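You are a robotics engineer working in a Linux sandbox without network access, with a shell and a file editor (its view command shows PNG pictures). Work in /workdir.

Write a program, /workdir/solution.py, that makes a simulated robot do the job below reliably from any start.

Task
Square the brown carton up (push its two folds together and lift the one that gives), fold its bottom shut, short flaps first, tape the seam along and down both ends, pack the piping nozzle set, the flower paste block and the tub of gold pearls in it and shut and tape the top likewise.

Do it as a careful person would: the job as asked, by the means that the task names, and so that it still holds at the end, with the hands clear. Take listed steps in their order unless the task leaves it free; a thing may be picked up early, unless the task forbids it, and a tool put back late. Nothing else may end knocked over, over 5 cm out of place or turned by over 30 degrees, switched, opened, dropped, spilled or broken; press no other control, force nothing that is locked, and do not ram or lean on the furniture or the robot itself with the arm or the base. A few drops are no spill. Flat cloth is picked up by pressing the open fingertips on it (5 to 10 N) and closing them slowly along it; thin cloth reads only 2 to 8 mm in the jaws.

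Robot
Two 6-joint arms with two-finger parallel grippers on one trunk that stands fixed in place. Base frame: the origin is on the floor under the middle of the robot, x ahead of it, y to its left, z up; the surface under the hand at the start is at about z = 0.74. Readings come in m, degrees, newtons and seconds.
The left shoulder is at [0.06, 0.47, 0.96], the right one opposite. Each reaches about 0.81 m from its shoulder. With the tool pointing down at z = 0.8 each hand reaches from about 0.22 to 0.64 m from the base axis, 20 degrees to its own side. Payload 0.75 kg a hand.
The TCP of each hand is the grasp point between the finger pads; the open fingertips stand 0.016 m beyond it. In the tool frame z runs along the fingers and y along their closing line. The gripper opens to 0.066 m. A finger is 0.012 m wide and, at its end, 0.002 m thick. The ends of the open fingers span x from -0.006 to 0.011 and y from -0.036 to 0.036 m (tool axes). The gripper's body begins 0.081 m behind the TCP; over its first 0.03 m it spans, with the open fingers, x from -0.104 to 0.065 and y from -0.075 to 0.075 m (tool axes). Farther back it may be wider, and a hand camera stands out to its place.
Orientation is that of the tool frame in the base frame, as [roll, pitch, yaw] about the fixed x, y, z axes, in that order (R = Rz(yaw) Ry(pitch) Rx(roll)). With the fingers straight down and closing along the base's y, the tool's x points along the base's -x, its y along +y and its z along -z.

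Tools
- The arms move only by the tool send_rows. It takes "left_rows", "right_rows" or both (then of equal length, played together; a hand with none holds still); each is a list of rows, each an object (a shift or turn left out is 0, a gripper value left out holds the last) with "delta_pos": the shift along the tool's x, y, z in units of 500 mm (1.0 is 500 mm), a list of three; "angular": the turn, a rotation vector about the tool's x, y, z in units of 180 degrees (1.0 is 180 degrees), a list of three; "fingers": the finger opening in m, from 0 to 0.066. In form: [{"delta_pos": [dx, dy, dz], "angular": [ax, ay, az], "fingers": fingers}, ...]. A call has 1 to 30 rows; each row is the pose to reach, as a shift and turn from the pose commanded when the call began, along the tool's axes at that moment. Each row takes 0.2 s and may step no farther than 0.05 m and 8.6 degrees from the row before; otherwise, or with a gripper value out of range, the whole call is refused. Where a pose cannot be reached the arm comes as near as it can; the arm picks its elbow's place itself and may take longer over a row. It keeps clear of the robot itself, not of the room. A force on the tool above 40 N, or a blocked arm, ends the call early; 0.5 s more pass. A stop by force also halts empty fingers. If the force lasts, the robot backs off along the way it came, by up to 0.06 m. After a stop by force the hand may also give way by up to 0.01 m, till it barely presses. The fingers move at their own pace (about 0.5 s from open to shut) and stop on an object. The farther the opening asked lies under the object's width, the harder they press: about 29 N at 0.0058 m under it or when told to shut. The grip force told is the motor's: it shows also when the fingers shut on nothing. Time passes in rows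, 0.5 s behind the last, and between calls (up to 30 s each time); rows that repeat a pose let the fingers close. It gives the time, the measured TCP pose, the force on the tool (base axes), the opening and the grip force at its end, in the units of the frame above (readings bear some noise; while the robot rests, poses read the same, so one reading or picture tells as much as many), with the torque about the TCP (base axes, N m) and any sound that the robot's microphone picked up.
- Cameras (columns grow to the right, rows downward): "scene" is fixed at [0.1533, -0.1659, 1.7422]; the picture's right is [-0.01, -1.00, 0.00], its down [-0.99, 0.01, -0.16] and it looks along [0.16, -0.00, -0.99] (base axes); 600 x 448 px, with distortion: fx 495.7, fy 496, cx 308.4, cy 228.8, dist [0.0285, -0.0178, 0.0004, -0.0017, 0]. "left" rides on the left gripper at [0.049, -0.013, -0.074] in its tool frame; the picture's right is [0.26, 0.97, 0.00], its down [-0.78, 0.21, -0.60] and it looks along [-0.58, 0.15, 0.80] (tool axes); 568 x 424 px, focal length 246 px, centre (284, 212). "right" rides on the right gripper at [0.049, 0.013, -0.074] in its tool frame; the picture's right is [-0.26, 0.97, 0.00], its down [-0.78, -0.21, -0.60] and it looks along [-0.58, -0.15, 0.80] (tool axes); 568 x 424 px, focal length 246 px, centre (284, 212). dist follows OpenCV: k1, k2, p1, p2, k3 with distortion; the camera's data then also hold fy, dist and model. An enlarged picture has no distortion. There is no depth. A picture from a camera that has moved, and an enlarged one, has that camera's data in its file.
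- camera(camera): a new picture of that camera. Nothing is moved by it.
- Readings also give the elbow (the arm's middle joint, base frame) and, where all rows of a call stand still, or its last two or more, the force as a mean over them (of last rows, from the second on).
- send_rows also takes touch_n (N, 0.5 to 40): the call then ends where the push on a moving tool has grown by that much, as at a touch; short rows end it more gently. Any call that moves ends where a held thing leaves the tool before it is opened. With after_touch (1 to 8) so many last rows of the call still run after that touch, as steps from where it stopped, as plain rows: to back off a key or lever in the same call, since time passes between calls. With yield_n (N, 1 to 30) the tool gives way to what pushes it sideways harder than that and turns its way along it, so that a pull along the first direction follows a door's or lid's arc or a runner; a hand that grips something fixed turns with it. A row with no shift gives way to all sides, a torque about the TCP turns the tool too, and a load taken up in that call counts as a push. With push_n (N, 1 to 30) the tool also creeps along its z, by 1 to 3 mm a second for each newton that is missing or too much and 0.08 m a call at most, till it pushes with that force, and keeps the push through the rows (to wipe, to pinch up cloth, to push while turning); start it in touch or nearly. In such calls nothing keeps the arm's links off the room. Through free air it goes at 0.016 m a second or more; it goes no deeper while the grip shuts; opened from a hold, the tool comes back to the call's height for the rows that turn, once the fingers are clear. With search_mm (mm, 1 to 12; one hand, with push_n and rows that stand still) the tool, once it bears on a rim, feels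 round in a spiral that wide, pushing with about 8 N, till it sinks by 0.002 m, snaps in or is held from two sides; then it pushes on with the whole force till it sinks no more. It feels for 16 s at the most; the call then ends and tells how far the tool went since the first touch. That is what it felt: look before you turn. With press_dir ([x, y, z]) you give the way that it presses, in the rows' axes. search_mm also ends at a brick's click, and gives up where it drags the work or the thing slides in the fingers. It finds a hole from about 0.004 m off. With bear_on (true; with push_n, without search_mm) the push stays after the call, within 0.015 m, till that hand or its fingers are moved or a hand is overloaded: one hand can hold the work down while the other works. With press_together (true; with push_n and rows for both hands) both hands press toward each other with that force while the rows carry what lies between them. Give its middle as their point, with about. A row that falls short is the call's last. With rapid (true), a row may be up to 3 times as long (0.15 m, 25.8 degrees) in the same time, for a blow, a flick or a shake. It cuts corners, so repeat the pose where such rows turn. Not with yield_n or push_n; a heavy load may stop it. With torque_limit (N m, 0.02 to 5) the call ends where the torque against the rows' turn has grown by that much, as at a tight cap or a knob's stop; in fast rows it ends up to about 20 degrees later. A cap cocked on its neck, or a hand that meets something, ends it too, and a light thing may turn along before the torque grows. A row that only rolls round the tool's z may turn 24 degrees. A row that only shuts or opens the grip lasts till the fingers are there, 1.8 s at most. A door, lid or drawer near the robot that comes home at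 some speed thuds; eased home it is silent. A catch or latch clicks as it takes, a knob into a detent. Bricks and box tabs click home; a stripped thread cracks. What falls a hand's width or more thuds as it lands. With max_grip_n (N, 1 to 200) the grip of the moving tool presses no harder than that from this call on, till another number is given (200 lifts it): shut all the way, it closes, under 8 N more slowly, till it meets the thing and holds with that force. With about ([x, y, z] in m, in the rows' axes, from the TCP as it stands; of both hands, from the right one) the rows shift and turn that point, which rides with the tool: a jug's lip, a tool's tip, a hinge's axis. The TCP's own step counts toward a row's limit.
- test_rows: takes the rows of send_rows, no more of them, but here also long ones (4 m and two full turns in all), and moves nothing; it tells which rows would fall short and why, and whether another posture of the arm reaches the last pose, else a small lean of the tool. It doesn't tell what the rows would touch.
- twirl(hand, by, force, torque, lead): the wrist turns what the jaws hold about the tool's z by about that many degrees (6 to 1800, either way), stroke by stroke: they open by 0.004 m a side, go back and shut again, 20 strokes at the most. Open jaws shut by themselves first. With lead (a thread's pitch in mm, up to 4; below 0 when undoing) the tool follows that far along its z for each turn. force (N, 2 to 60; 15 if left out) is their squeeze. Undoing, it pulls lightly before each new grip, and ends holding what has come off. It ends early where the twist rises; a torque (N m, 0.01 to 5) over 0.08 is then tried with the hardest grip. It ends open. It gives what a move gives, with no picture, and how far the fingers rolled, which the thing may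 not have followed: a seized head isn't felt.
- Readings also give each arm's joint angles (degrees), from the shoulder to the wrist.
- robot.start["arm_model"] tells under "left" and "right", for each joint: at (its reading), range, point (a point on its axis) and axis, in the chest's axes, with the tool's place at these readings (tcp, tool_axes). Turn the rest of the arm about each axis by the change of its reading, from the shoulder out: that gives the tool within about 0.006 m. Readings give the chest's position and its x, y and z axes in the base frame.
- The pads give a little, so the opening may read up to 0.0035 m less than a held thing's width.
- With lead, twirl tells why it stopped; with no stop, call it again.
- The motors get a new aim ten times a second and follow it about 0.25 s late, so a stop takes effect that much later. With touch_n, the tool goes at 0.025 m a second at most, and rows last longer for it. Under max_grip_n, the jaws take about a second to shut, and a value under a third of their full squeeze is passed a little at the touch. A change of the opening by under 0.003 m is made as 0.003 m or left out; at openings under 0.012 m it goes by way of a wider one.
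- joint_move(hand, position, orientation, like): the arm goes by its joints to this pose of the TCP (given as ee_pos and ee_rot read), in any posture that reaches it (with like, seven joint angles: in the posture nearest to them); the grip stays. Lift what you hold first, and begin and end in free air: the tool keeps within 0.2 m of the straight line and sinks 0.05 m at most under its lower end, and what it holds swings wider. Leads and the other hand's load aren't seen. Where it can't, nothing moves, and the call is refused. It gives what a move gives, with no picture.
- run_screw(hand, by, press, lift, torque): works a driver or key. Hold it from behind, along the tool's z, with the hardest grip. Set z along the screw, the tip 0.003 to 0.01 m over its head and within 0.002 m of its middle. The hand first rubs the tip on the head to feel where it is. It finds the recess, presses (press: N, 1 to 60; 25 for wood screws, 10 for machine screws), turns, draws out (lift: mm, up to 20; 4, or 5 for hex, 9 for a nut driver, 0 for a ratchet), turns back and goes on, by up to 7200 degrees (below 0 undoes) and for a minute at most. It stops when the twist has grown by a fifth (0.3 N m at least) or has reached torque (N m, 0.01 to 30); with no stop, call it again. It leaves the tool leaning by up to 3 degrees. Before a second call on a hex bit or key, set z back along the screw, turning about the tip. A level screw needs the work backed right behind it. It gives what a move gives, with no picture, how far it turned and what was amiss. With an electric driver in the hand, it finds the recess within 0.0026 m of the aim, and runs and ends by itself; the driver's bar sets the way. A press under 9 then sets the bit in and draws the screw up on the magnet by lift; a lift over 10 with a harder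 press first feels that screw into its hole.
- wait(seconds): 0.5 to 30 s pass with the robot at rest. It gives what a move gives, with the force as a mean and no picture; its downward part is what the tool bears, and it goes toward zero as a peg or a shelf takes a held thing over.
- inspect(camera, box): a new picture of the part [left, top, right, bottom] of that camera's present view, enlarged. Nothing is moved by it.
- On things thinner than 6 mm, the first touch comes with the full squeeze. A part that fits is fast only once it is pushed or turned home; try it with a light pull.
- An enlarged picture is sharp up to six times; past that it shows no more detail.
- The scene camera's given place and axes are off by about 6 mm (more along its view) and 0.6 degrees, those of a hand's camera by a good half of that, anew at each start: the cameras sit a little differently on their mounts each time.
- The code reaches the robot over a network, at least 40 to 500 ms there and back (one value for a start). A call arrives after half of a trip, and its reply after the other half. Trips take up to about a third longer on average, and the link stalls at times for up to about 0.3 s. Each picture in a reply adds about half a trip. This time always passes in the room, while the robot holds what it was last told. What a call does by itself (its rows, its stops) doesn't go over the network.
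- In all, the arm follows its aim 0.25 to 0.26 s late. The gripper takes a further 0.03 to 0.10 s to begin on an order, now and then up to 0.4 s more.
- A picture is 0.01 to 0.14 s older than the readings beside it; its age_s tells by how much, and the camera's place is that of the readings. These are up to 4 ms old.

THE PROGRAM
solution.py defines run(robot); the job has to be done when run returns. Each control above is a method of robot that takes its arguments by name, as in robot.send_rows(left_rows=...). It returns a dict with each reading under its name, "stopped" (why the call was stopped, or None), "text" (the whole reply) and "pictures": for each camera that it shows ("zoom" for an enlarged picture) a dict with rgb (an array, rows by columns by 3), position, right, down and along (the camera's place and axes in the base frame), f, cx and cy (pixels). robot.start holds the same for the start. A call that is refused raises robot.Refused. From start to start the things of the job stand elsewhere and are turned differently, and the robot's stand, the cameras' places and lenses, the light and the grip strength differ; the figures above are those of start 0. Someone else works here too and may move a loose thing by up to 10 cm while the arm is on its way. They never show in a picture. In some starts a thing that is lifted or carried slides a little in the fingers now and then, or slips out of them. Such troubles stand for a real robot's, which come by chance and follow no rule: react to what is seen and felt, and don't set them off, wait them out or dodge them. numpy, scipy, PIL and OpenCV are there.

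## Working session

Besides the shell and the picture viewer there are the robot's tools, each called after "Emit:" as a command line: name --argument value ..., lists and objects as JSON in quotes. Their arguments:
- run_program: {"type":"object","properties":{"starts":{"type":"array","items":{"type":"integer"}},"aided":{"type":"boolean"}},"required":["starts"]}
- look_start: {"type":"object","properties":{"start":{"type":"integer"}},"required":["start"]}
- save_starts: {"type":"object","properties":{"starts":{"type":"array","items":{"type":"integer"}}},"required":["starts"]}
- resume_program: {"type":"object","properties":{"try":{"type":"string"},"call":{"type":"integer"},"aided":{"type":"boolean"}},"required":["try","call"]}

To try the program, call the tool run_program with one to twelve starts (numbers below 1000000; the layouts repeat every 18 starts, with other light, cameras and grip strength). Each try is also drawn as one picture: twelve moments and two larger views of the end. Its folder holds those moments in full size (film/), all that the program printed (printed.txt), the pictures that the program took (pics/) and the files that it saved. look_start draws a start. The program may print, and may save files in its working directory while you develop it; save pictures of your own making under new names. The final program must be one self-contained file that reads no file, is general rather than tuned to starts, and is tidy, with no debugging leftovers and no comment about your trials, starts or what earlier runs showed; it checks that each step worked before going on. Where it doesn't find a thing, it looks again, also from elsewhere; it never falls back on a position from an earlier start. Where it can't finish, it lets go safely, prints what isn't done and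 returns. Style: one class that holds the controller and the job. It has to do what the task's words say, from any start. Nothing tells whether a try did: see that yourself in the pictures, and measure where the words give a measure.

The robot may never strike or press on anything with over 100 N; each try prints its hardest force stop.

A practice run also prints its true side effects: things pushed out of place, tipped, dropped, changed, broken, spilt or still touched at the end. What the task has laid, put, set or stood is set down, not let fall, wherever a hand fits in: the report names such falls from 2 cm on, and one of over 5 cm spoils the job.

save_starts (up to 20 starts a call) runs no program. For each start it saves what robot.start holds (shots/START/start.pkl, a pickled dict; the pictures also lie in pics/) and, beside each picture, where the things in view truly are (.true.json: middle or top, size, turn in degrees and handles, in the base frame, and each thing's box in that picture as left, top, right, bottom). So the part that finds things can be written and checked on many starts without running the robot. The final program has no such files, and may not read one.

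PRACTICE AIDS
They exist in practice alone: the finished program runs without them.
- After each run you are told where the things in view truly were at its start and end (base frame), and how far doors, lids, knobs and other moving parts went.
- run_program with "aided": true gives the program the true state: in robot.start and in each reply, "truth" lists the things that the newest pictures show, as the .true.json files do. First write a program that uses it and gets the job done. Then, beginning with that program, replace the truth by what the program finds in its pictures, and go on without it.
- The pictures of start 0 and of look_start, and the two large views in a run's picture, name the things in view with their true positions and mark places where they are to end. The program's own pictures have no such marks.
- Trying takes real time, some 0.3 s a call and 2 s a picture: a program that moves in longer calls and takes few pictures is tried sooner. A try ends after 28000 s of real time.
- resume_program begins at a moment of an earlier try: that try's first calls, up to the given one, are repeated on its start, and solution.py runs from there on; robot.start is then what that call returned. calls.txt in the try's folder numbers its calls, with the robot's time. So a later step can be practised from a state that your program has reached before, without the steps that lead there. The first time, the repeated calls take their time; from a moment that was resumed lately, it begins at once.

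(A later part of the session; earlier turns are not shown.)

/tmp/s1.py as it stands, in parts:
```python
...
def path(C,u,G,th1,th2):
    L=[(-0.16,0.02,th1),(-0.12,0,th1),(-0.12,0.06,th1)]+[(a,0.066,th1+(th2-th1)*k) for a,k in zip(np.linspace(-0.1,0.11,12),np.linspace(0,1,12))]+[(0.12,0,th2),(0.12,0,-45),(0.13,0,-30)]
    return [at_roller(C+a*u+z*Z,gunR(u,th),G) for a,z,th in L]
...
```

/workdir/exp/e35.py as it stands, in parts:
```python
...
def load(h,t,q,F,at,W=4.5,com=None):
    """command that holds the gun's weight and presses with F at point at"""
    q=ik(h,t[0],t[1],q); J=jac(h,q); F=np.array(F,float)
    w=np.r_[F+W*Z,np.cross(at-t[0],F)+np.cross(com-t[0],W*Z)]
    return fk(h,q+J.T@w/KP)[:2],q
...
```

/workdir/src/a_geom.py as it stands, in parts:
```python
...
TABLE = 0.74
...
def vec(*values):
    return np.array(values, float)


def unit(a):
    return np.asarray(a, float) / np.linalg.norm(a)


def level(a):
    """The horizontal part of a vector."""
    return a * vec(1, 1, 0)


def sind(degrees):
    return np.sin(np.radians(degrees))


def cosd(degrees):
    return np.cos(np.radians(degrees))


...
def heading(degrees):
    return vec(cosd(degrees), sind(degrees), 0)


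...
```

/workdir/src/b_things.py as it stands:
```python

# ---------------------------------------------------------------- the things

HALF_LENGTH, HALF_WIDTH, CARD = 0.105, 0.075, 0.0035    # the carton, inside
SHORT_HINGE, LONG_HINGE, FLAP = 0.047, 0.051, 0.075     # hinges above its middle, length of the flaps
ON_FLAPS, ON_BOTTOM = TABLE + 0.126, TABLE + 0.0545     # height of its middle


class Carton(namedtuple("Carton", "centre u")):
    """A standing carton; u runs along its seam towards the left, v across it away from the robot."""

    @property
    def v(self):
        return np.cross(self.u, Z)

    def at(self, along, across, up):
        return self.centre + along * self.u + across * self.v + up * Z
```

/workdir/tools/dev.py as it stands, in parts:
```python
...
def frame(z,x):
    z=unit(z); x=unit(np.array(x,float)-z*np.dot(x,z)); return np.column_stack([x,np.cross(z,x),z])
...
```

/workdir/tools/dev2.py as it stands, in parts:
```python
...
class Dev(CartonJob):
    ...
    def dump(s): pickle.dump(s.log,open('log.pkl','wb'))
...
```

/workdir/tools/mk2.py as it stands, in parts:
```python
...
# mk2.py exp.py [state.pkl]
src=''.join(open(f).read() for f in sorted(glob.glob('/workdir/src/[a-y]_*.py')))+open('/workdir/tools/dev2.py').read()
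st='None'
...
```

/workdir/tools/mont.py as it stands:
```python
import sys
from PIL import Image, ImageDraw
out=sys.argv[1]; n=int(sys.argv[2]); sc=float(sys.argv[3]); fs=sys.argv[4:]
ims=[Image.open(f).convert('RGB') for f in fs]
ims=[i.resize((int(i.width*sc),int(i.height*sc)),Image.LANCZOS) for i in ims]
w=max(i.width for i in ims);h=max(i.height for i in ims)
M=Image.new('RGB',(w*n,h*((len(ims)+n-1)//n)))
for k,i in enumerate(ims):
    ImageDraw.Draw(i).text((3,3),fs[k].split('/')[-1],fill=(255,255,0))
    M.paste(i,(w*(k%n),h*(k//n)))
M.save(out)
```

Emit:
run_program --starts '[1,9,12,15]' --aided true

```text
start 1: the program ran to its end; ended at 135 s after 65 calls; force stops 0; side effects: none; picture: runs/044_start1/film.png
truly, at the start (base frame, m): brown carton middle [0.361, -0.09, 0.742], turned -87.0 degrees; piping nozzle set middle [0.277, 0.089, 0.76], turned -81.0 degrees; brown carton inside top [0.316, -0.092, 0.818], turned -87.0 degrees; flower paste block middle [0.379, 0.15, 0.757], turned -91.0 degrees; tub of gold pearls middle [0.52, 0.115, 0.772], turned -116.0 degrees; brown carton front bottom flap middle [0.272, -0.095, 0.742], turned to 0.0 degrees (shut 90.0, open 0.0); brown carton left bottom flap middle [0.274, -0.065, 0.748], turned to 0.0 degrees (shut 90.0, open 0.0); brown carton left wall middle [0.359, -0.059, 0.748], turned to 2.0 degrees (shut 90.0, open 0.0); brown carton back wall middle [0.37, -0.239, 0.751], turned to 178.0 degrees (shut 90.0, open 0.0); brown carton back bottom flap middle [0.281, -0.245, 0.751], turned to 0.0 degrees (shut 90.0, open 0.0); brown carton left top flap middle [0.444, -0.054, 0.748], turned to 0.0 degrees (shut 90.0, open 0.0); brown carton front top flap middle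 [0.449, -0.084, 0.742], turned to 0.0 degrees (shut 90.0, open 0.0); brown carton back top flap middle [0.458, -0.234, 0.751], turned to 0.0 degrees (shut 90.0, open 0.0); red tape gun middle [0.387, -0.444, 0.769], turned 2.0 degrees; carton leaflet middle [0.698, -0.216, 0.873], turned -87.0 degrees
truly, at the end (base frame, m): piping nozzle set middle [0.277, 0.089, 0.76], turned -81.0 degrees; brown carton inside top [0.316, -0.092, 0.818], turned -87.0 degrees; flower paste block middle [0.379, 0.15, 0.757], turned -91.0 degrees; tub of gold pearls middle [0.52, 0.115, 0.772], turned -116.0 degrees; red tape gun middle [0.387, -0.444, 0.769], turned 2.0 degrees
truly, parts that move: brown carton front bottom flap turns from 90 (shut) to 0 (open) degrees: 0 at the start, 0 to 0 on the way, 0 at the end; brown carton left bottom flap turns from 90 (shut) to 0 (open) degrees: 0 at the start, 0 to 0 on the way, 0 at the end; brown carton left wall turns from 90 (shut) to 0 (open) degrees: 2 at the start, 2 to 2 on the way, 2 at the end; brown carton back wall turns from 90 (shut) to 0 (open) degrees: 178 at the start, 178 to 178 on the way, 178 at the end; brown carton back bottom flap turns from 90 (shut) to 0 (open) degrees: 0 at the start, 0 to 0 on the way, 0 at the end; brown carton left top flap turns from 90 (shut) to 0 (open) degrees: 0 at the start, 0 to 0 on the way, 0 at the end; brown carton front top flap turns from 90 (shut) to 0 (open) degrees: 0 at the start, 0 to 0 on the way, 0 at the end; brown carton back top flap turns from 90 (shut) to 0 (open) degrees: 0 at the start, 0 to 0 on the way, 0 at the end

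start 9: the program ran to its end; ended at 108 s after 59 calls; force stops 0; side effects: none; picture: runs/044_start9/film.png
truly, at the start (base frame, m): brown carton middle [0.395, -0.206, 0.742], turned -121.0 degrees; piping nozzle set middle [0.283, 0.086, 0.76], turned -71.0 degrees; brown carton inside top [0.356, -0.183, 0.818], turned -121.0 degrees; flower paste block middle [0.405, 0.045, 0.757], turned -61.0 degrees; tub of gold pearls middle [0.494, 0.05, 0.772], turned -99.0 degrees; brown carton back top flap middle [0.393, -0.38, 0.751], turned to 0.0 degrees (shut 90.0, open 0.0); brown carton back wall middle [0.317, -0.334, 0.751], turned to 178.0 degrees (shut 90.0, open 0.0); brown carton front top flap middle [0.471, -0.252, 0.742], turned to 0.0 degrees (shut 90.0, open 0.0); brown carton left top flap middle [0.483, -0.224, 0.748], turned to 0.0 degrees (shut 90.0, open 0.0); brown carton back bottom flap middle [0.241, -0.288, 0.751], turned to 0.0 degrees (shut 90.0, open 0.0); red tape gun middle [0.393, -0.547, 0.769], turned 13.0 degrees; brown carton left wall middle [0.41, -0.18, 0.748], turned to 2.0 degrees (shut 90.0, open 0.0); brown carton left bottom flap middle [0.338, -0.136, 0.748], turned to 0.0 degrees (shut 90.0, open 0.0); brown carton front bottom flap middle [0.319, -0.16, 0.742], turned to 0.0 degrees (shut 90.0, open 0.0); carton leaflet middle [0.701, -0.301, 0.873], turned -89.0 degrees
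truly, at the end (base frame, m): brown carton middle [0.395, -0.206, 0.742], turned -121.0 degrees; piping nozzle set middle [0.283, 0.086, 0.76], turned -71.0 degrees; brown carton inside top [0.356, -0.183, 0.818], turned -121.0 degrees; flower paste block middle [0.405, 0.045, 0.757], turned -61.0 degrees; tub of gold pearls middle [0.494, 0.05, 0.772], turned -99.0 degrees; red tape gun middle [0.393, -0.547, 0.769], turned 13.0 degrees
truly, parts that move: brown carton back top flap turns from 90 (shut) to 0 (open) degrees: 0 at the start, 0 to 0 on the way, 0 at the end; brown carton back wall turns from 90 (shut) to 0 (open) degrees: 178 at the start, 178 to 178 on the way, 178 at the end; brown carton front top flap turns from 90 (shut) to 0 (open) degrees: 0 at the start, 0 to 0 on the way, 0 at the end; brown carton left top flap turns from 90 (shut) to 0 (open) degrees: 0 at the start, 0 to 0 on the way, 0 at the end; brown carton back bottom flap turns from 90 (shut) to 0 (open) degrees: 0 at the start, 0 to 0 on the way, 0 at the end; brown carton left wall turns from 90 (shut) to 0 (open) degrees: 2 at the start, 2 to 2 on the way, 2 at the end; brown carton left bottom flap turns from 90 (shut) to 0 (open) degrees: 0 at the start, 0 to 0 on the way, 0 at the end; brown carton front bottom flap turns from 90 (shut) to 0 (open) degrees: 0 at the start, 0 to 0 on the way, 0 at the end

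start 12: the program ran to its end; ended at 121 s after 65 calls; force stops 0; side effects: none; picture: runs/044_start12/film.png
truly, at the start (base frame, m): brown carton middle [0.346, -0.027, 0.742], turned -103.0 degrees; piping nozzle set middle [0.243, 0.197, 0.76], turned -85.0 degrees; brown carton inside top [0.302, -0.017, 0.818], turned -103.0 degrees; flower paste block middle [0.334, 0.194, 0.757], turned -75.0 degrees; tub of gold pearls middle [0.435, 0.198, 0.772], turned -106.0 degrees; brown carton left bottom flap middle [0.27, 0.021, 0.748], turned to 0.0 degrees (shut 90.0, open 0.0); brown carton left wall middle [0.352, 0.002, 0.748], turned to 2.0 degrees (shut 90.0, open 0.0); brown carton front bottom flap middle [0.259, -0.007, 0.742], turned to 0.0 degrees (shut 90.0, open 0.0); brown carton back bottom flap middle [0.225, -0.153, 0.751], turned to 0.0 degrees (shut 90.0, open 0.0); brown carton back wall middle [0.312, -0.173, 0.751], turned to 178.0 degrees (shut 90.0, open 0.0); brown carton left top flap middle [0.435, -0.017, 0.748], turned to 0.0 degrees (shut 90.0, open 0.0); brown carton front top flap middle [0.432, -0.047, 0.742], turned to 0.0 degrees (shut 90.0, open 0.0); brown carton back top flap middle [0.398, -0.193, 0.751], turned to 0.0 degrees (shut 90.0, open 0.0); carton leaflet middle [0.63, -0.135, 0.873], turned -91.0 degrees; red tape gun middle [0.349, -0.373, 0.769], turned 22.0 degrees
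truly, at the end (base frame, m): piping nozzle set middle [0.243, 0.197, 0.76], turned -85.0 degrees; brown carton inside top [0.302, -0.017, 0.818], turned -103.0 degrees; flower paste block middle [0.334, 0.194, 0.757], turned -75.0 degrees; tub of gold pearls middle [0.435, 0.198, 0.772], turned -106.0 degrees
truly, parts that move: brown carton left bottom flap turns from 90 (shut) to 0 (open) degrees: 0 at the start, 0 to 0 on the way, 0 at the end; brown carton left wall turns from 90 (shut) to 0 (open) degrees: 2 at the start, 2 to 2 on the way, 2 at the end; brown carton front bottom flap turns from 90 (shut) to 0 (open) degrees: 0 at the start, 0 to 0 on the way, 0 at the end; brown carton back bottom flap turns from 90 (shut) to 0 (open) degrees: 0 at the start, 0 to 0 on the way, 0 at the end; brown carton back wall turns from 90 (shut) to 0 (open) degrees: 178 at the start, 178 to 178 on the way, 178 at the end; brown carton left top flap turns from 90 (shut) to 0 (open) degrees: 0 at the start, 0 to 0 on the way, 0 at the end; brown carton front top flap turns from 90 (shut) to 0 (open) degrees: 0 at the start, 0 to 0 on the way, 0 at the end; brown carton back top flap turns from 90 (shut) to 0 (open) degrees: 0 at the start, 0 to 0 on the way, 0 at the end

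start 15: the program ran to its end; ended at 113 s after 63 calls; force stops 0; side effects: none; picture: runs/044_start15/film.png
truly, at the start (base frame, m): brown carton middle [0.429, 0.009, 0.742], turned -82.0 degrees; piping nozzle set middle [0.338, 0.259, 0.76], turned -52.0 degrees; brown carton inside top [0.385, 0.002, 0.818], turned -82.0 degrees; flower paste block middle [0.457, 0.253, 0.757], turned 19.0 degrees; tub of gold pearls middle [0.557, 0.218, 0.772], turned -65.0 degrees; brown carton back bottom flap middle [0.363, -0.153, 0.751], turned to 0.0 degrees (shut 90.0, open 0.0); brown carton back wall middle [0.451, -0.14, 0.751], turned to 178.0 degrees (shut 90.0, open 0.0); brown carton front bottom flap middle [0.341, -0.004, 0.742], turned to 0.0 degrees (shut 90.0, open 0.0); brown carton left bottom flap middle [0.34, 0.026, 0.748], turned to 0.0 degrees (shut 90.0, open 0.0); brown carton left wall middle [0.424, 0.038, 0.748], turned to 2.0 degrees (shut 90.0, open 0.0); brown carton back top flap middle [0.539, -0.127, 0.751], turned to 0.0 degrees (shut 90.0, open 0.0); brown carton front top flap middle [0.517, 0.022, 0.742], turned to 0.0 degrees (shut 90.0, open 0.0); brown carton left top flap middle [0.508, 0.051, 0.748], turned to 0.0 degrees (shut 90.0, open 0.0); red tape gun middle [0.421, -0.368, 0.769], turned 25.0 degrees; carton leaflet middle [0.738, -0.047, 0.873], turned -94.0 degrees
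truly, at the end (base frame, m): brown carton middle [0.429, 0.009, 0.742], turned -82.0 degrees; piping nozzle set middle [0.338, 0.259, 0.76], turned -52.0 degrees; brown carton inside top [0.385, 0.002, 0.818], turned -82.0 degrees; flower paste block middle [0.457, 0.253, 0.757], turned 19.0 degrees; tub of gold pearls middle [0.557, 0.218, 0.772], turned -65.0 degrees
truly, parts that move: brown carton back bottom flap turns from 90 (shut) to 0 (open) degrees: 0 at the start, 0 to 0 on the way, 0 at the end; brown carton back wall turns from 90 (shut) to 0 (open) degrees: 178 at the start, 178 to 178 on the way, 178 at the end; brown carton front bottom flap turns from 90 (shut) to 0 (open) degrees: 0 at the start, 0 to 0 on the way, 0 at the end; brown carton left bottom flap turns from 90 (shut) to 0 (open) degrees: 0 at the start, 0 to 0 on the way, 0 at the end; brown carton left wall turns from 90 (shut) to 0 (open) degrees: 2 at the start, 2 to 2 on the way, 2 at the end; brown carton back top flap turns from 90 (shut) to 0 (open) degrees: 0 at the start, 0 to 0 on the way, 0 at the end; brown carton front top flap turns from 90 (shut) to 0 (open) degrees: 0 at the start, 0 to 0 on the way, 0 at the end; brown carton left top flap turns from 90 (shut) to 0 (open) degrees: 0 at the start, 0 to 0 on the way, 0 at the end
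```

```bash
cd /workdir; ls runs | tail -4; ls runs/047*/pics | head -20; cat runs/047*/pics/$(ls runs/047*/pics | grep json | grep -v true | sed -n 6p)
```

```text
044_start1
044_start12
044_start15
044_start9ls: cannot access 'runs/047*/pics': No such file or directory
ls: cannot access 'runs/047*/pics': No such file or directory
cat: 'runs/047*/pics/': No such file or directory
```

```bash
cd /workdir; ls runs/044_start12/pics | head -24 | tr '\n' ' '; cat runs/044_start12/pics/$(ls runs/044_start12/pics | grep json | grep -v true | sed -n 9p); python3 tools/mont.py out/m.png 4 0.75 $(ls runs/044_start12/pics/*.png | sed -n '4,13p;22,23p')
```

```text
000_left.json 000_left.png 000_right.json 000_right.png 000_scene.json 000_scene.png 004_scene.json 004_scene.png 005_zoom.json 005_zoom.png 006_zoom.json 006_zoom.png 007_zoom.json 007_zoom.png 009_left.json 009_left.png 012_left.json 012_left.png 014_left.json 014_left.png 017_left.json 017_left.png 019_left.json 019_left.png {"position": [0.3348, 0.0829, 0.9536], "right": [-0.1742, 0.7611, -0.6247], "down": [0.9847, 0.1311, -0.1149], "along": [-0.0056, -0.6352, -0.7723], "f": 246.1, "cx": 284.0, "cy": 212.0, "age_s": 0.039}
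```

View /workdir/out/m.png

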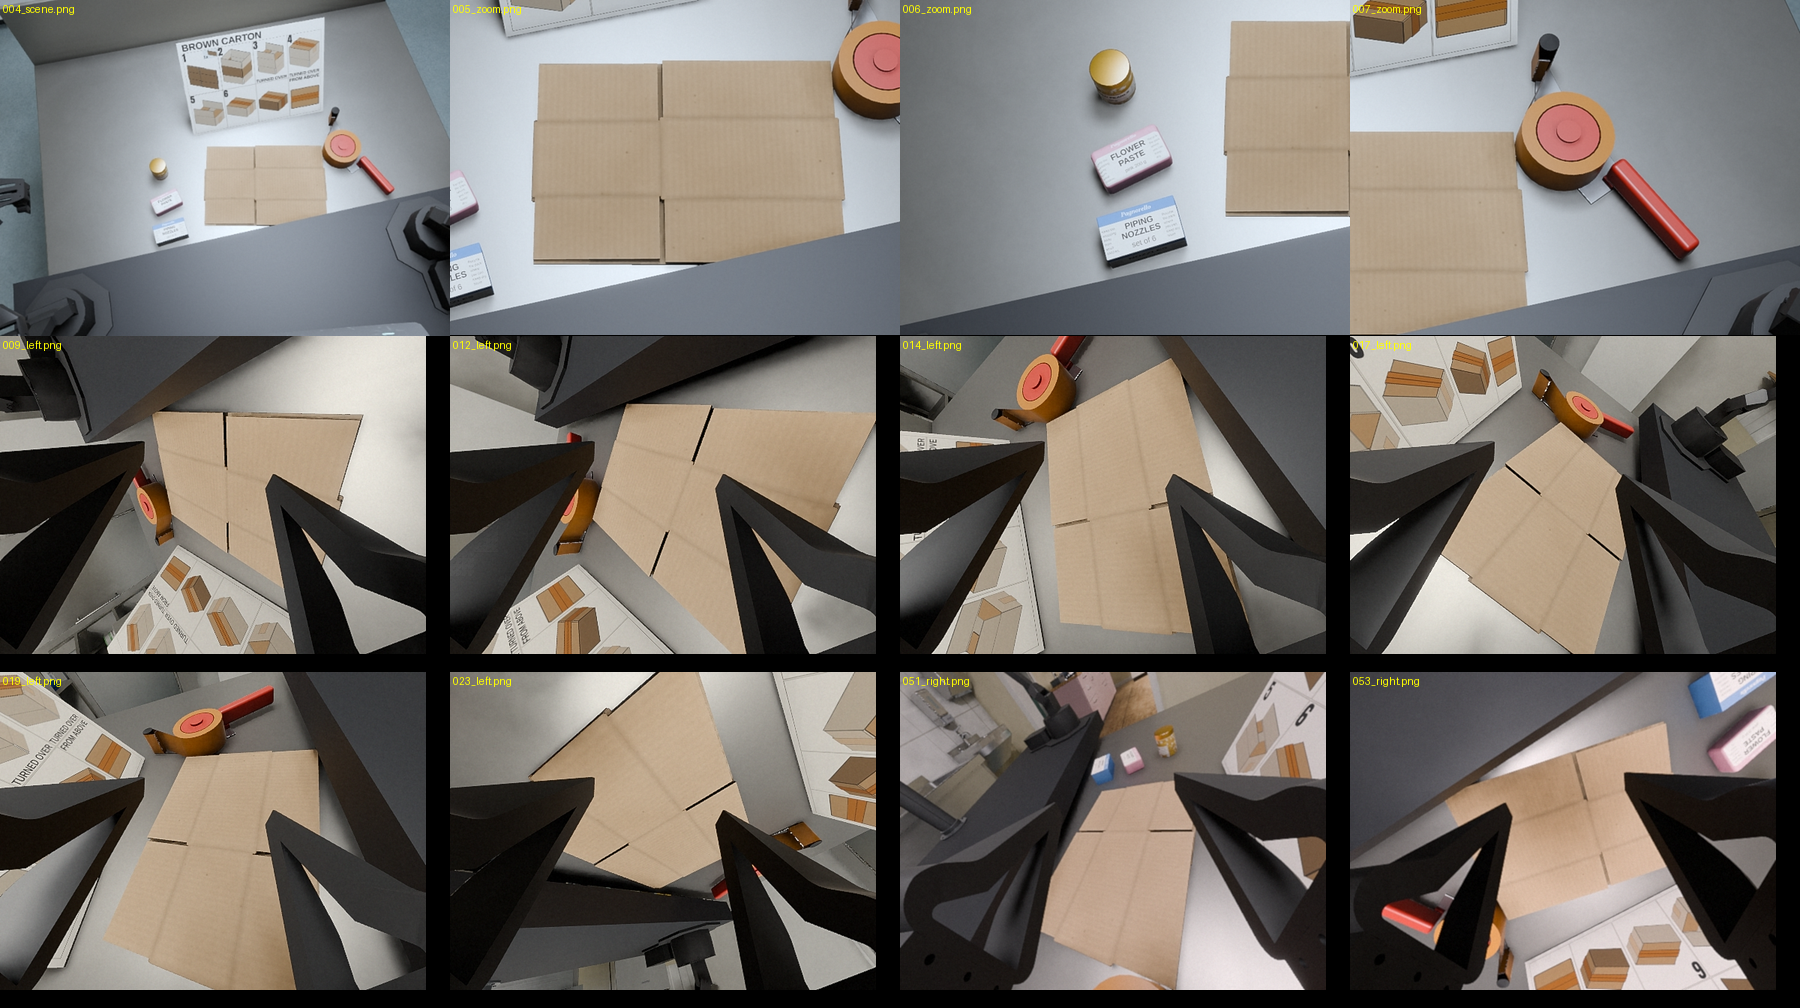

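```bash
cd /workdir; cat > src/b_vision.py <<'E'

# ---------------------------------------------------------------- pictures

# A picture with its camera: place, axes (right, down, along as columns) and lens.
View = namedtuple("View", "rgb p R f centre dist")


def view_of(picture):
    return View(np.asarray(picture["rgb"]), vec(*picture["position"]),
                np.column_stack([picture[k] for k in ("right", "down", "along")]).astype(float),
                vec(picture["f"], picture.get("fy") or picture["f"]), vec(picture["cx"], picture["cy"]),
                vec(*(picture.get("dist") or np.zeros(5))))


def project(view, points):
    """Pixels (column, row) of points in the base frame."""
    local = (np.asarray(points) - view.p) @ view.R
    depth = np.maximum(local[..., 2], 0.01)
    x, y = local[..., 0] / depth, local[..., 1] / depth
    k1, k2, p1, p2, k3 = view.dist
    r = np.minimum(x * x + y * y, 2.5)
    gain = 1 + r * (k1 + r * (k2 + r * k3))
    bent = np.stack([x * gain + 2 * p1 * x * y + p2 * (r + 2 * x * x), y * gain + p1 * (r + 2 * y * y) + 2 * p2 * x * y], -1)
    return bent * view.f + view.centre - 0.5


def sample(image, pixels):
    """Image values at pixels (n, m, 2); nan outside the picture."""
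    pixels = np.asarray(pixels, np.float32)
    return cv2.remap(image, pixels[..., 0], pixels[..., 1], cv2.INTER_LINEAR,
                     borderMode=cv2.BORDER_CONSTANT, borderValue=(np.nan,) * 4)


def silhouette(view, solids, grow=1):
    """Mask of convex solids, each given by its corners."""
    mask = np.zeros((view.rgb.shape[0] * grow, view.rgb.shape[1] * grow), np.uint8)
    for corners in solids:
        pixels = np.clip((project(view, corners) + 0.5) * grow - 0.5, -9000, 9000)
        cv2.fillConvexPoly(mask, cv2.convexHull(np.round(pixels * 8).astype(np.int32)), 1, shift=3)
    return mask


CUBE = np.array([[i, j, k] for i in (0, 1) for j in (0, 1) for k in (0, 1)], float)
CUBE_EDGES = [(i, j) for i in range(8) for j in range(i) if np.abs(CUBE[i] - CUBE[j]).sum() == 1]


def block(corner, a, b, c):
    """The eight corners of a block with these three edges."""
    return corner + CUBE @ np.array([a, b, c])


def outline(view, blocks, spacing=0.008):
    """Points on the blocks' joint outline: each as weights of the corners, and the outward normal in the picture."""
    corners = np.vstack(blocks)
    weights, ends = [], []
    for n, solid in enumerate(blocks):
        for i, j in CUBE_EDGES:
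            count = int(np.linalg.norm(solid[i] - solid[j]) / spacing)
            for t in (np.arange(count) + 0.5) / max(count, 1):
                row = np.zeros(len(corners))
                row[[8 * n + i, 8 * n + j]] = 1 - t, t
                weights.append(row)
                ends.append(unit(solid[j] - solid[i]))
    weights = np.array(weights)
    points = weights @ corners
    pixels = project(view, points)
    along = project(view, points + 0.001 * np.array(ends)) - pixels
    normals = along[:, ::-1] * [1, -1] / (np.linalg.norm(along, axis=1, keepdims=True) + 1e-9)
    mask = silhouette(view, blocks, 3).astype(np.float32)
    reach = np.array([-4, -0.8, 0.8, 4])[None, :, None]
    inside = sample(mask, (pixels[:, None] + reach * normals[:, None] + 0.5) * 3 - 0.5)
    outward = inside[:, :2].mean(1) - inside[:, 2:].mean(1)
    keep = np.abs(np.nan_to_num(outward)) > 0.85
    return weights[keep], normals[keep] * np.sign(outward[keep])[:, None]


def card_map(view, expected):
    """+1 where the picture shows brown card, -1 where it shows the grey table, 0 for anything else."""
    rgb = cv2.GaussianBlur(view.rgb.astype(np.float32), (0, 0), 0.7) + 3
    light = rgb.mean(2)
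    warm, green = np.log(rgb[..., 0] / rgb[..., 2]), np.log(rgb[..., 1] ** 2 / (rgb[..., 0] * rgb[..., 2]))
    lit = light > 0.4 * np.percentile(light, 70)
    seed = (expected > 0) & lit & (warm > np.percentile(warm[lit], 25) + 0.2)
    if seed.sum() < 50:
        return np.zeros_like(light)
    card_warm, card_green = np.median(warm[seed]), np.median(green[seed])
    score = np.clip((warm - card_warm + 0.22) / 0.15, -1, 1)
    other = (warm > card_warm + 0.35) | (np.abs(green - card_green) > 0.25)
    return np.where(lit & ~other, score, 0).astype(np.float32)


def find_edges(score, pixels, normals, reach, window=4):
    """How far along each normal the card really ends; nan where no clear edge is seen."""
    steps = np.arange(-reach - window, reach + window + 0.25, 0.5)
    profile = np.nan_to_num(sample(score, pixels[:, None] + steps[None, :, None] * normals[:, None]))
    total = np.c_[np.zeros(len(profile)), np.cumsum(profile, 1)]
    n = 2 * window
    inner, outer = (total[:, n:-n] - total[:, :-2 * n]) / n, (total[:, 2 * n:] - total[:, n:-n]) / n
    places = steps[n - 1:-n] + 0.25
    best = np.argmax(inner - outer - 0.2 * np.abs(places) / reach, 1)
    rows = np.arange(len(best))
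    a, b = inner[rows, best], outer[rows, best]
    return np.where((a > 0.5) & (b < -0.4), places[best] + (a + b) * window / 2 * 0.5, np.nan)

E
cat >> src/b_things.py <<'E'

def carton_blocks(shear=90.0, bottom=(0, 0, 0, 0), top=(0, 0, 0, 0)):
    """Walls and flaps (front, left, back, right; flaps in degrees from open) in the carton's own axes:
    x along the front wall to the left, y from it to the back wall, z from bottom to top."""
    slant = vec(-cosd(shear), sind(shear), 0)
    corner, blocks = -HALF_LENGTH * X - HALF_WIDTH * slant, []
    for i, (way, length, hinge) in enumerate([(X, 2 * HALF_LENGTH, LONG_HINGE), (slant, 2 * HALF_WIDTH, SHORT_HINGE),
                                              (-X, 2 * HALF_LENGTH, LONG_HINGE), (-slant, 2 * HALF_WIDTH, SHORT_HINGE)]):
        out = np.cross(way, Z)
        blocks.append(block(corner - hinge * Z, length * way, 2 * hinge * Z, CARD * out))
        for end, angle in ((-Z, bottom[i]), (Z, top[i])):
            blocks.append(block(corner + hinge * end + SLOT * way, (length - 2 * SLOT) * way,
                                FLAP * (end * cosd(angle) - out * sind(angle)), CARD * (out * cosd(angle) + end * sind(angle))))
        corner = corner + length * way
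    return blocks

E
sed -i 's/^ON_FLAPS, /SLOT = 0.002                                            # a flap is shorter than its wall at each side\nON_FLAPS, /' src/b_things.py
cat > tools/env2.py <<'E'
import glob,json,pickle,os,sys
for _f in sorted(glob.glob('/workdir/src/[a-y]_*.py')): exec(compile(open(_f).read(),_f,'exec'))
from PIL import Image
np.set_printoptions(precision=4,suppress=True,linewidth=220)
def mm(a): return np.round(np.asarray(a)*1e3).astype(int)
def loadpic(path):
    c=json.load(open(path.replace('.png','.json'))); c['rgb']=np.array(Image.open(path).convert('RGB')); return c
def loadview(path): return view_of(loadpic(path))
def loadlog(run): return pickle.load(open(f'/workdir/runs/{run}/log.pkl','rb'))
def truth_of(log):
    T={}
    for l in log:
        if l[1] in('camera','inspect'):
            for t in l[3] or []: T.setdefault(t['name'].replace('brown carton ',''),t)
    return T
def flat_world(c,yaw):
    u=heading(yaw+180); R=np.column_stack([u,Z,np.cross(u,Z)]); o=level(c)+(TABLE+CARD)*Z+R@(HALF_WIDTH*vec(-cosd(2),sind(2),0))
    return [b@R.T+o for b in carton_blocks(2)]
def draw(view,pix,col=(0,255,0),k=2,im=None):
    im=cv2.resize(view.rgb,None,fx=k,fy=k,interpolation=cv2.INTER_CUBIC) if im is None else im
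    for p in pix:
        if np.isfinite(p).all(): cv2.circle(im,tuple(np.round(((p+.5)*k-.5)*8).astype(int)),10,col,-1,cv2.LINE_AA,3)
    return im
def save(ims,ncol=2,path='/workdir/out/m.png'):
    h=max(i.shape[0] for i in ims); w=max(i.shape[1] for i in ims); o=np.zeros((h*((len(ims)+ncol-1)//ncol),w*ncol,3),np.uint8)
    for n,i in enumerate(ims): o[n//ncol*h:n//ncol*h+i.shape[0],n%ncol*w:n%ncol*w+i.shape[1]]=i
    Image.fromarray(o).save(path)
E
cat > /tmp/t1.py <<'E'
exec(open('/workdir/tools/env2.py').read())
def pnp(v,blocks,prior=(0.02,0.1),reaches=(30,15,6,3,2)):
    x=np.zeros(6); C=np.vstack(blocks)
    V=lambda x:v._replace(p=v.p+x[:3],R=Rotation.from_rotvec(x[3:]).as_matrix()@v.R)
    S=card_map(v,silhouette(v,blocks))
    for r in reaches:
        W,N=outline(V(x),blocks); P=W@C; px=project(V(x),P); d=find_edges(S,px,N,r); k=np.isfinite(d); T=px[k]+d[k,None]*N[k]
        f=lambda x:np.r_[((project(V(x),P[k])-T)*N[k]).sum(1),x[:3]/prior[0]*.5,x[3:]/prior[1]*.5]
        s=least_squares(f,x,loss='soft_l1',f_scale=max(.3,r/8),x_scale=0.01); x=s.x
    e=f(x)[:-6]
    return x,V(x),e,P[k],T,N[k],S,px
if __name__=='__main__':
  ims=[]
  for run,pics in(('044_start12',('005_zoom','009_left')),('044_start9',('005_zoom','043_right'))):
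    T=truth_of(loadlog(run))['brown carton']; B=flat_world(vec(*T['centre']),T['yaw'])
    for n in pics:
        f=f'/workdir/runs/{run}/pics/{n}.png'
        if not os.path.exists(f): f=sorted(glob.glob(f'/workdir/runs/{run}/pics/*right.png'))[3]
        v=loadview(f); x,v2,e,P,Tt,N,S,px=pnp(v,B)
        print(n,mm(x[:3]),np.degrees(x[3:]).round(1),len(e),len(px),np.median(np.abs(e)).round(2))
        ims.append(draw(v,Tt,(255,0,0),1.5,draw(v,px,k=1.5)))
  save(ims)
E
python3 /tmp/t1.py
```

```text
005_zoom [ -3 -10 -16] [0.7 0.  0.7] 165 197 0.23
009_left [0 0 0] [0. 0. 0.] 0 183 nan
005_zoom [  3   2 -13] [-0.7 -0.5  0.3] 86 86 0.24
043_right [-9  6 -5] [-3.2 -2.1 -1.9] 99 153 0.21
numpy/_core/fromnumeric.py:3860: RuntimeWarning: Mean of empty slice.
  return _methods._mean(a, axis=axis, dtype=dtype,
numpy/_core/_methods.py:144: RuntimeWarning: invalid value encountered in scalar divide
  ret = ret.dtype.type(ret / rcount)
```

View /workdir/out/m.png

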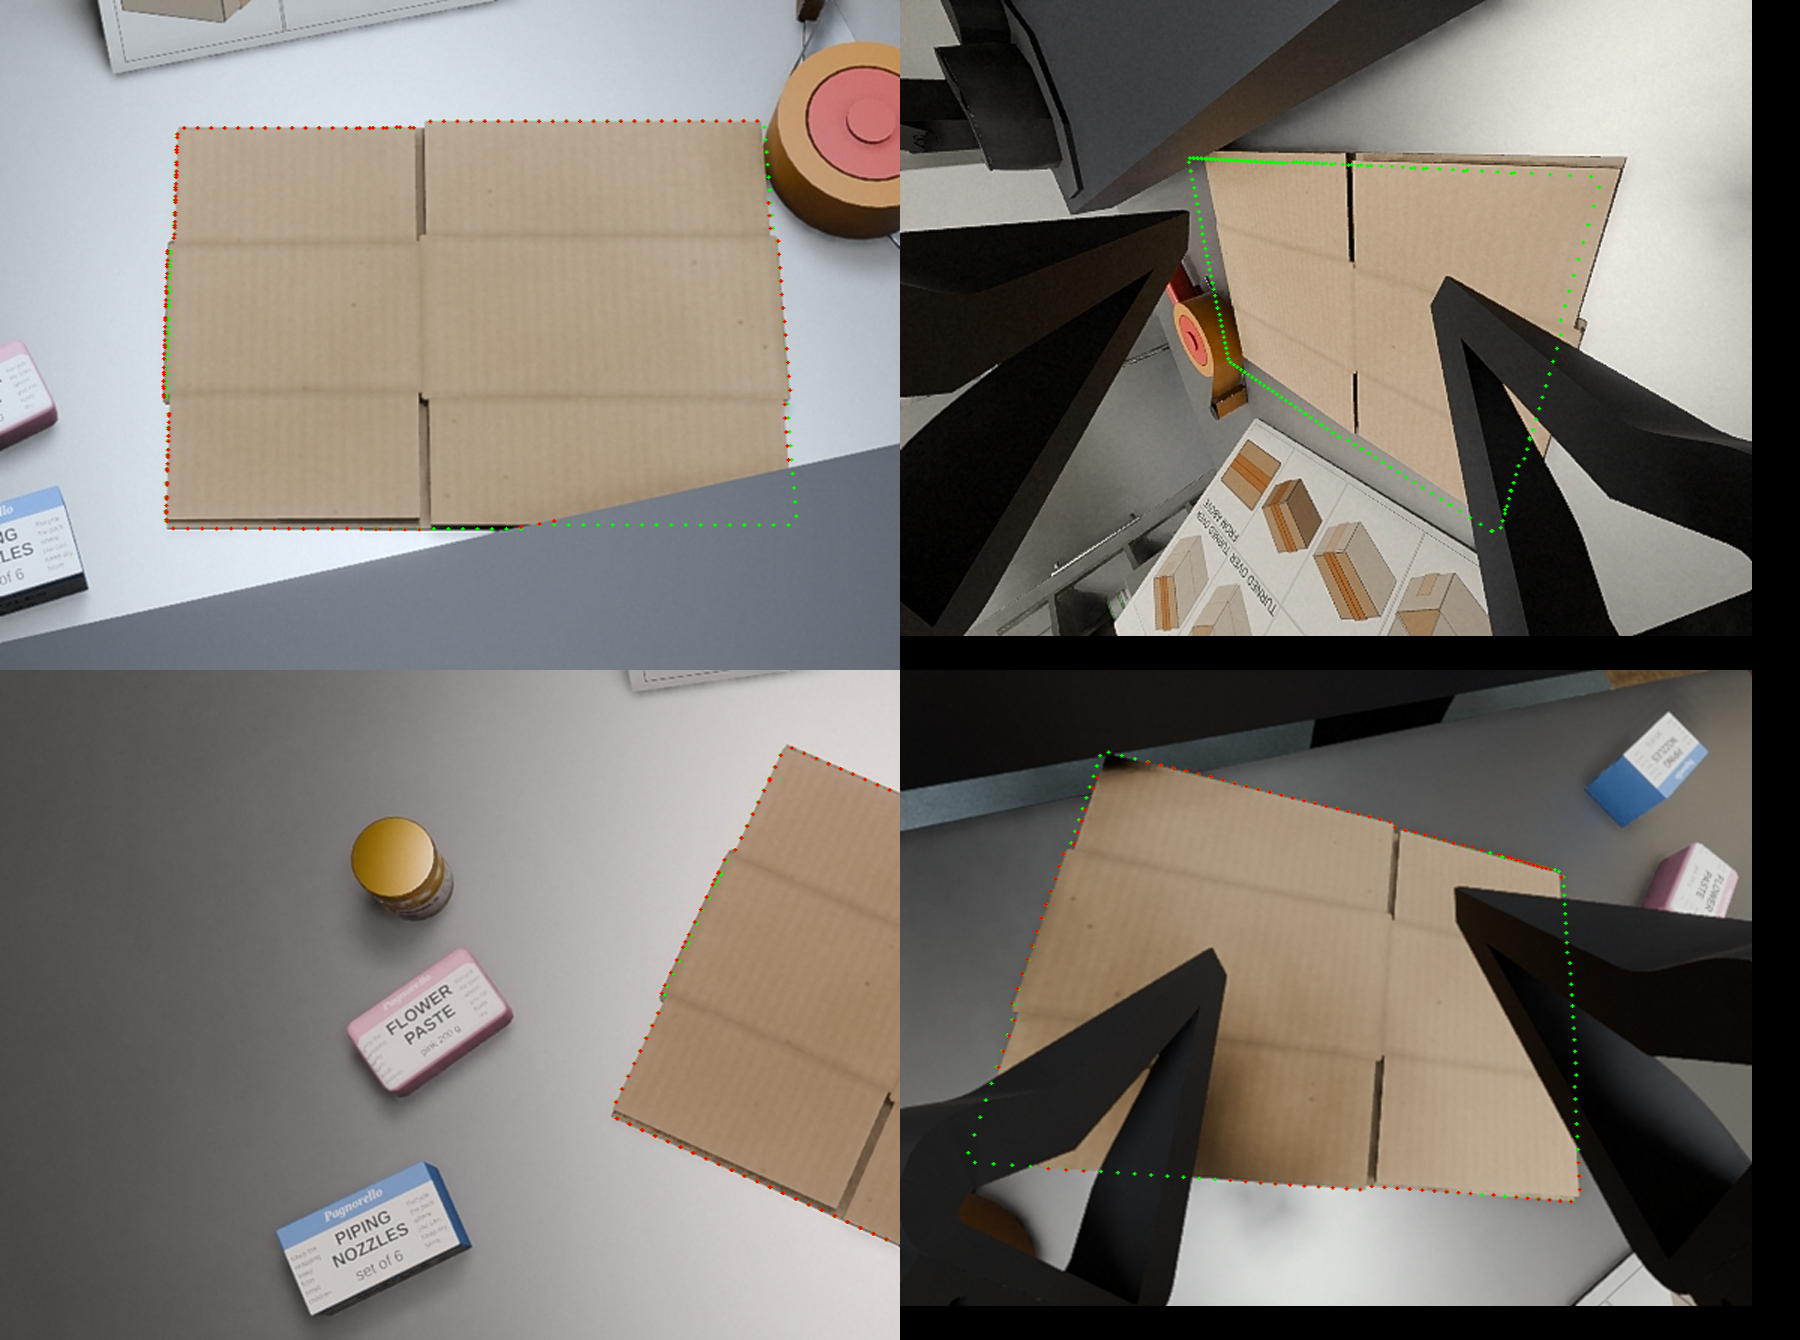

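```bash
cd /workdir; python3 - <<'E'
import re
s=open('src/b_vision.py').read()
a=s.index('def card_map'); b=s.index('def find_edges')
s=s[:a]+'''def tints(view):
    """Lightness, warmth (red against blue) and greenness of each pixel."""
    rgb = cv2.GaussianBlur(view.rgb.astype(np.float32), (0, 0), 0.7) + 3
    return rgb.mean(2), np.log(rgb[..., 0] / rgb[..., 2]), np.log(rgb[..., 1] ** 2 / (rgb[..., 0] * rgb[..., 2]))


def card_map(view, expected):
    """+1 where the picture shows brown card, -1 where it shows the grey table, 0 for anything else."""
    light, warm, green = tints(view)
    lit = light > 0.35 * np.percentile(light, 75)
    near = cv2.dilate(expected, np.ones((81, 81), np.uint8)) > 0
    grey = np.percentile(warm[lit & near], 15) if (lit & near).any() else 0
    seed = (expected > 0) & lit & (warm > grey + 0.15)
    if seed.sum() < 50:
        return np.zeros_like(light)
    card = np.median(warm[seed])
    score = np.clip((warm - (card + grey) / 2) / (0.35 * (card - grey)), -1, 1)
    other = (warm > card + 1.3 * (card - grey)) | (np.abs(green - np.median(green[seed])) > 0.25)
    return np.where(lit & ~other, score, 0).astype(np.float32)


'''+s[b:]
open('src/b_vision.py','w').write(s)
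E
cat > /tmp/t2.py <<'E'
__name__='x'; exec(open('/tmp/t1.py').read())
D={}
for run in('044_start1','044_start9','044_start12','044_start15'):
    log=loadlog(run); T=truth_of(log)['brown carton']; B=flat_world(vec(*T['centre']),T['yaw']); print(run); D[run]=[]
    for l in log:
        if l[1]=='camera' and l[2]['camera']!='scene':
            h=l[2]['camera']; v=loadview(f'runs/{run}/pics/{l[0]:03d}_{h}.png'); x,v2,e,P,Tt,N,S,px=pnp(v,B); r=l[4]
            p=vec(*r[h+'_ee_pos']); R=Rotation.from_euler('xyz',r[h+'_ee_rot'],degrees=True).as_matrix(); dR=Rotation.from_rotvec(x[3:]).as_matrix()
            dp=v2.p+dR@(p-v.p)-p; q=np.radians(np.delete(r[h+'_joint angles'],2))
            D[run].append(dict(h=h,q=q,p=p,R=R,v=v._replace(rgb=None),P=P,T=Tt,N=N,x=x,n=l[0]))
            if run in('044_start15','044_start12'): print(h[0],np.degrees(q).round().astype(int),'dtcp',mm(dp),'rot tool',np.degrees(R.T@x[3:]).round(1),'n',len(e),np.median(np.abs(e)).round(2))
pickle.dump({k:[{**d,'v':tuple(d['v'])} for d in L] for k,L in D.items()},open('/tmp/D.pkl','wb'))
E
python3 /tmp/t2.py
```

```text
044_start1Traceback (most recent call last):
  File "/tmp/t2.py", line 7, in <module>
    h=l[2]['camera']; v=loadview(f'runs/{run}/pics/{l[0]:03d}_{h}.png'); x,v2,e,P,Tt,N,S,px=pnp(v,B); r=l[4]
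                        ~~~~~~~~^^^^^^^^^^^^^^^^^^^^^^^^^^^^^^^^^^^^^^^
  File "<string>", line 8, in loadview
  File "<string>", line 7, in loadpic
FileNotFoundError: [Errno 2] No such file or directory: 'runs/044_start1/pics/008_left.json'
```

```bash
cd /workdir; ls runs/044_start1/pics | grep png | head -9 | tr '\n' ' '; head -12 runs/044_start1/calls.txt | cut -c1-100; sed -i 's/{l\[0\]:03d}/{l[0]+OFF:03d}/; s/^D={}/D={}; OFF=int(sys.argv[1])/' /tmp/t2.py; python3 /tmp/t2.py 1 2>&1 | grep -v Warn
```

```text
000_left.png 000_right.png 000_scene.png 004_scene.png 005_zoom.png 006_zoom.png 007_zoom.png 010_left.png 012_left.png 1 1.1 s send_rows
2 5.3 s send_rows
3 5.6 s camera
4 6.0 s inspect
5 6.4 s inspect
6 6.8 s inspect
7 12.4 s send_rows
8 12.7 s camera
9 15.2 s send_rows
10 15.5 s camera
11 18.2 s send_rows
12 18.5 s camera
044_start1
Traceback (most recent call last):
  File "/tmp/t2.py", line 7, in <module>
    h=l[2]['camera']; v=loadview(f'runs/{run}/pics/{l[0]+OFF:03d}_{h}.png'); x,v2,e,P,Tt,N,S,px=pnp(v,B); r=l[4]
                        ~~~~~~~~^^^^^^^^^^^^^^^^^^^^^^^^^^^^^^^^^^^^^^^^^^^
  File "<string>", line 8, in loadview
  File "<string>", line 7, in loadpic
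FileNotFoundError: [Errno 2] No such file or directory: 'runs/044_start1/pics/009_left.json'
```

```bash
cd /workdir; cat >> tools/env2.py <<'E'
def shots(run):
    """(log entry, path) of each picture the program took"""
    L=[l for l in loadlog(run) if l[1] in('camera','inspect')]
    F=sorted((f for f in glob.glob(f'/workdir/runs/{run}/pics/*.png') if not os.path.basename(f).startswith('000')),key=lambda f:int(os.path.basename(f).split('_')[0]))
    return list(zip(L,F[len(F)-len(L):] if len(F)>len(L) else F))
E
python3 - <<'E'
s=open('/tmp/t2.py').read().replace('for l in log:','for l,f in shots(run):').replace("f'runs/{run}/pics/{l[0]+OFF:03d}_{h}.png'",'f')
open('/tmp/t2.py','w').write(s)
E
python3 /tmp/t2.py 1 2>&1 | grep -v Warn
```

```text
044_start1
044_start9
044_start12
l [ 47  17 115  61  49 -30] dtcp [ 8 -4  5] rot tool [ 1.6 -0.2 -0.3] n 124 0.2
l [40 42 77 58 78 -1] dtcp [ 7 -4  3] rot tool [2.6 1.1 1.6] n 148 0.37
l [ 61  21 105  76  22  38] dtcp [ 6 -2 -2] rot tool [0.9 0.7 0.5] n 136 0.3
l [ 36  28 108 108  48  62] dtcp [11 -4  3] rot tool [0.5 1.5 0.9] n 76 0.22
l [ 53  23 119 130  39   2] dtcp [ 9 -7  4] rot tool [ 2.2 -1.   0.6] n 93 0.21
l [  45   36   76   16   54 -112] dtcp [ 4 -4 -5] rot tool [ 0.  -2.3  1.3] n 69 0.18
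l [ 64  31  88 -12  49 -40] dtcp [ 6  1 -4] rot tool [ 2.3 -0.5  0.7] n 82 0.16
l [ 72  21 103 -63  36 -57] dtcp [11  1 -4] rot tool [ 2.6 -1.3  0.9] n 95 0.25
l [ 84  34  72 -56  68 -92] dtcp [15  5 -5] rot tool [ 0.7 -3.6  1.8] n 135 0.23
l [  79   28   92  -62   25 -148] dtcp [11  5 -7] rot tool [-0.3 -0.9  0.3] n 140 0.28
l [  73   12  118 -128   21  -59] dtcp [11  1 -3] rot tool [ 1.4 -0.5  0.8] n 120 0.24
l [ 55  36  77  42  34 118] dtcp [ 1 -2 -2] rot tool [-0.3  1.1  0.9] n 77 0.2
l [ 82  26  88 -27  31 144] dtcp [ 5  2 -9] rot tool [-0.7 -0.5  0.5] n 96 0.25
r [ 28  36  72  36 108   1] dtcp [ 6 -5 10] rot tool [-2.4  2.4  4.6] n 129 0.21
r [  6  29 109  76  85  48] dtcp [  7 -11   5] rot tool [-0.4  5.2  5.1] n 143 0.28
r [58 11 98 17 66 60] dtcp [ 4 -6  9] rot tool [0.6 4.3 7.2] n 131 0.2
r [ 39  36  74  30  66 134] dtcp [ 1 -5  8] rot tool [3.6 0.6 6.9] n 64 0.16
r [ 34  -6 129  52  20 136] dtcp [0 6 6] rot tool [ 1.9 -1.1  7.2] n 95 0.2
r [ 57  -9 127  -7  56 -16] dtcp [ 6 -6  5] rot tool [-4.1  2.3  7.3] n 130 0.31
r [ 81  12 115 -43  72 -15] dtcp [  8 -12   4] rot tool [-4.   1.4  6.9] n 118 0.27
r [ 57  26  76 -21  91 -75] dtcp [  6 -10   1] rot tool [-4.  -3.5  6. ] n 87 0.22
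r [  88   38   74  -58   83 -125] dtcp [  7 -16   3] rot tool [ 0.3 -3.9  7.2] n 149 0.27
r [  69    7  125  -72   22 -126] dtcp [ 15 -12   3] rot tool [-1.7 -2.   8.7] n 94 0.29
r [  41    9  123    6   21 -125] dtcp [11 -5  0] rot tool [-1.8 -3.6  8.5] n 47 0.16
r [  23   29   82   18   72 -139] dtcp [-5 -3  6] rot tool [ 1.5 -2.8  6.6] n 92 0.27
r [ 31  12 119  41  63 -28] dtcp [ 55 -12   2] rot tool [-13.6   9.2  11.7] n 52 0.3
044_start15
l [ 33  26  98  53  62 -30] dtcp [ -5   4 -11] rot tool [-2.4  2.6 -0.9] n 111 0.26
l [21 46 80 72 87 -7] dtcp [ -9   1 -13] rot tool [-3.8  2.1 -3. ] n 142 0.22
l [ 33  24 113 117  46  34] dtcp [-17  -8  -7] rot tool [-3.2 -0.6 -0.6] n 181 0.39
l [45 36 85 62 40 42] dtcp [-10   1  -9] rot tool [-2.7 -0.1 -0.6] n 93 0.21
l [ 58  17 109  28  26  20] dtcp [-1  5 -7] rot tool [-1.2  0.8  0.4] n 131 0.31
l [68 32 74 -4 61 56] dtcp [ 4  6 -1] rot tool [-1.5 -1.4 -0.6] n 107 0.28
l [ 82  42  72 -56  87 -22] dtcp [ 3 -7  8] rot tool [-3.2  1.  -2.4] n 134 0.24
l [  60   17  114 -116   25  -39] dtcp [-10 -12   1] rot tool [-1.7  1.5  0.6] n 87 0.21
l [  81   33   91  -87   44 -121] dtcp [-7 -5  2] rot tool [ 0.6  2.6 -0.9] n 135 0.24
l [  64   23   90  -48   25 -141] dtcp [-5 -4 -2] rot tool [ 0.2  0.8 -0.1] n 162 0.29
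l [ 50  36  78  -6  52 -56] dtcp [ 5 -3  0] rot tool [-0.3  2.1 -0.3] n 93 0.09
l [ 61  38  70  -6  33 138] dtcp [-7  0 -5] rot tool [ 0.4 -0.8  0. ] n 126 0.24
l [ 32  38  72  51  43 144] dtcp [-11  -9  -6] rot tool [ 0.7 -2.4  0.1] n 150 0.2
r [ 14  42  82  51  92 -31] dtcp [6 1 8] rot tool [-2.7  0.9 -0.7] n 108 0.19
r [ 40  27  71   2  92 -35] dtcp [1 0 6] rot tool [-3.3  0.9 -1. ] n 145 0.22
r [ 46   8 107  -6  59 -28] dtcp [2 0 5] rot tool [-3.3  1.6  0.1] n 190 0.43
r [28 18 99 56 63 37] dtcp [6 4 8] rot tool [0.2 2.5 0.2] n 132 0.23
r [ 36  12 129 119  34  -2] dtcp [ 9  7 11] rot tool [-1.4  1.7  0.5] n 130 0.21
r [ 22  17 122 106  23 113] dtcp [7 4 4] rot tool [ 2.  -0.3  0.9] n 102 0.24
r [ 34  19 102  40  23 146] dtcp [-1 -1  0] rot tool [ 1.6 -0.7  0.2] n 99 0.2
r [ 72  25  93 -35  41 146] dtcp [ 8 -7  1] rot tool [ 1.6 -1.   0.8] n 106 0.24
r [ 64  34  78 -11  71  53] dtcp [ 2 -1  5] rot tool [ 0.1  2.9 -0.1] n 98 0.21
r [ 51   2 130 -84  26 -37] dtcp [13 -7  3] rot tool [-2.9  1.   1. ] n 171 0.23
r [  35   26   97    9   32 -133] dtcp [-1 -2 -2] rot tool [-1.  -2.2  0.7] n 95 0.24
r [  61   20  103  -56   25 -149] dtcp [12 -7  1] rot tool [-0.5 -2.4  1. ] n 118 0.23
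r [  81   38   79  -66   63 -144] dtcp [10 -9  3] rot tool [ 0.  -2.8  0.6] n 221 0.32
```

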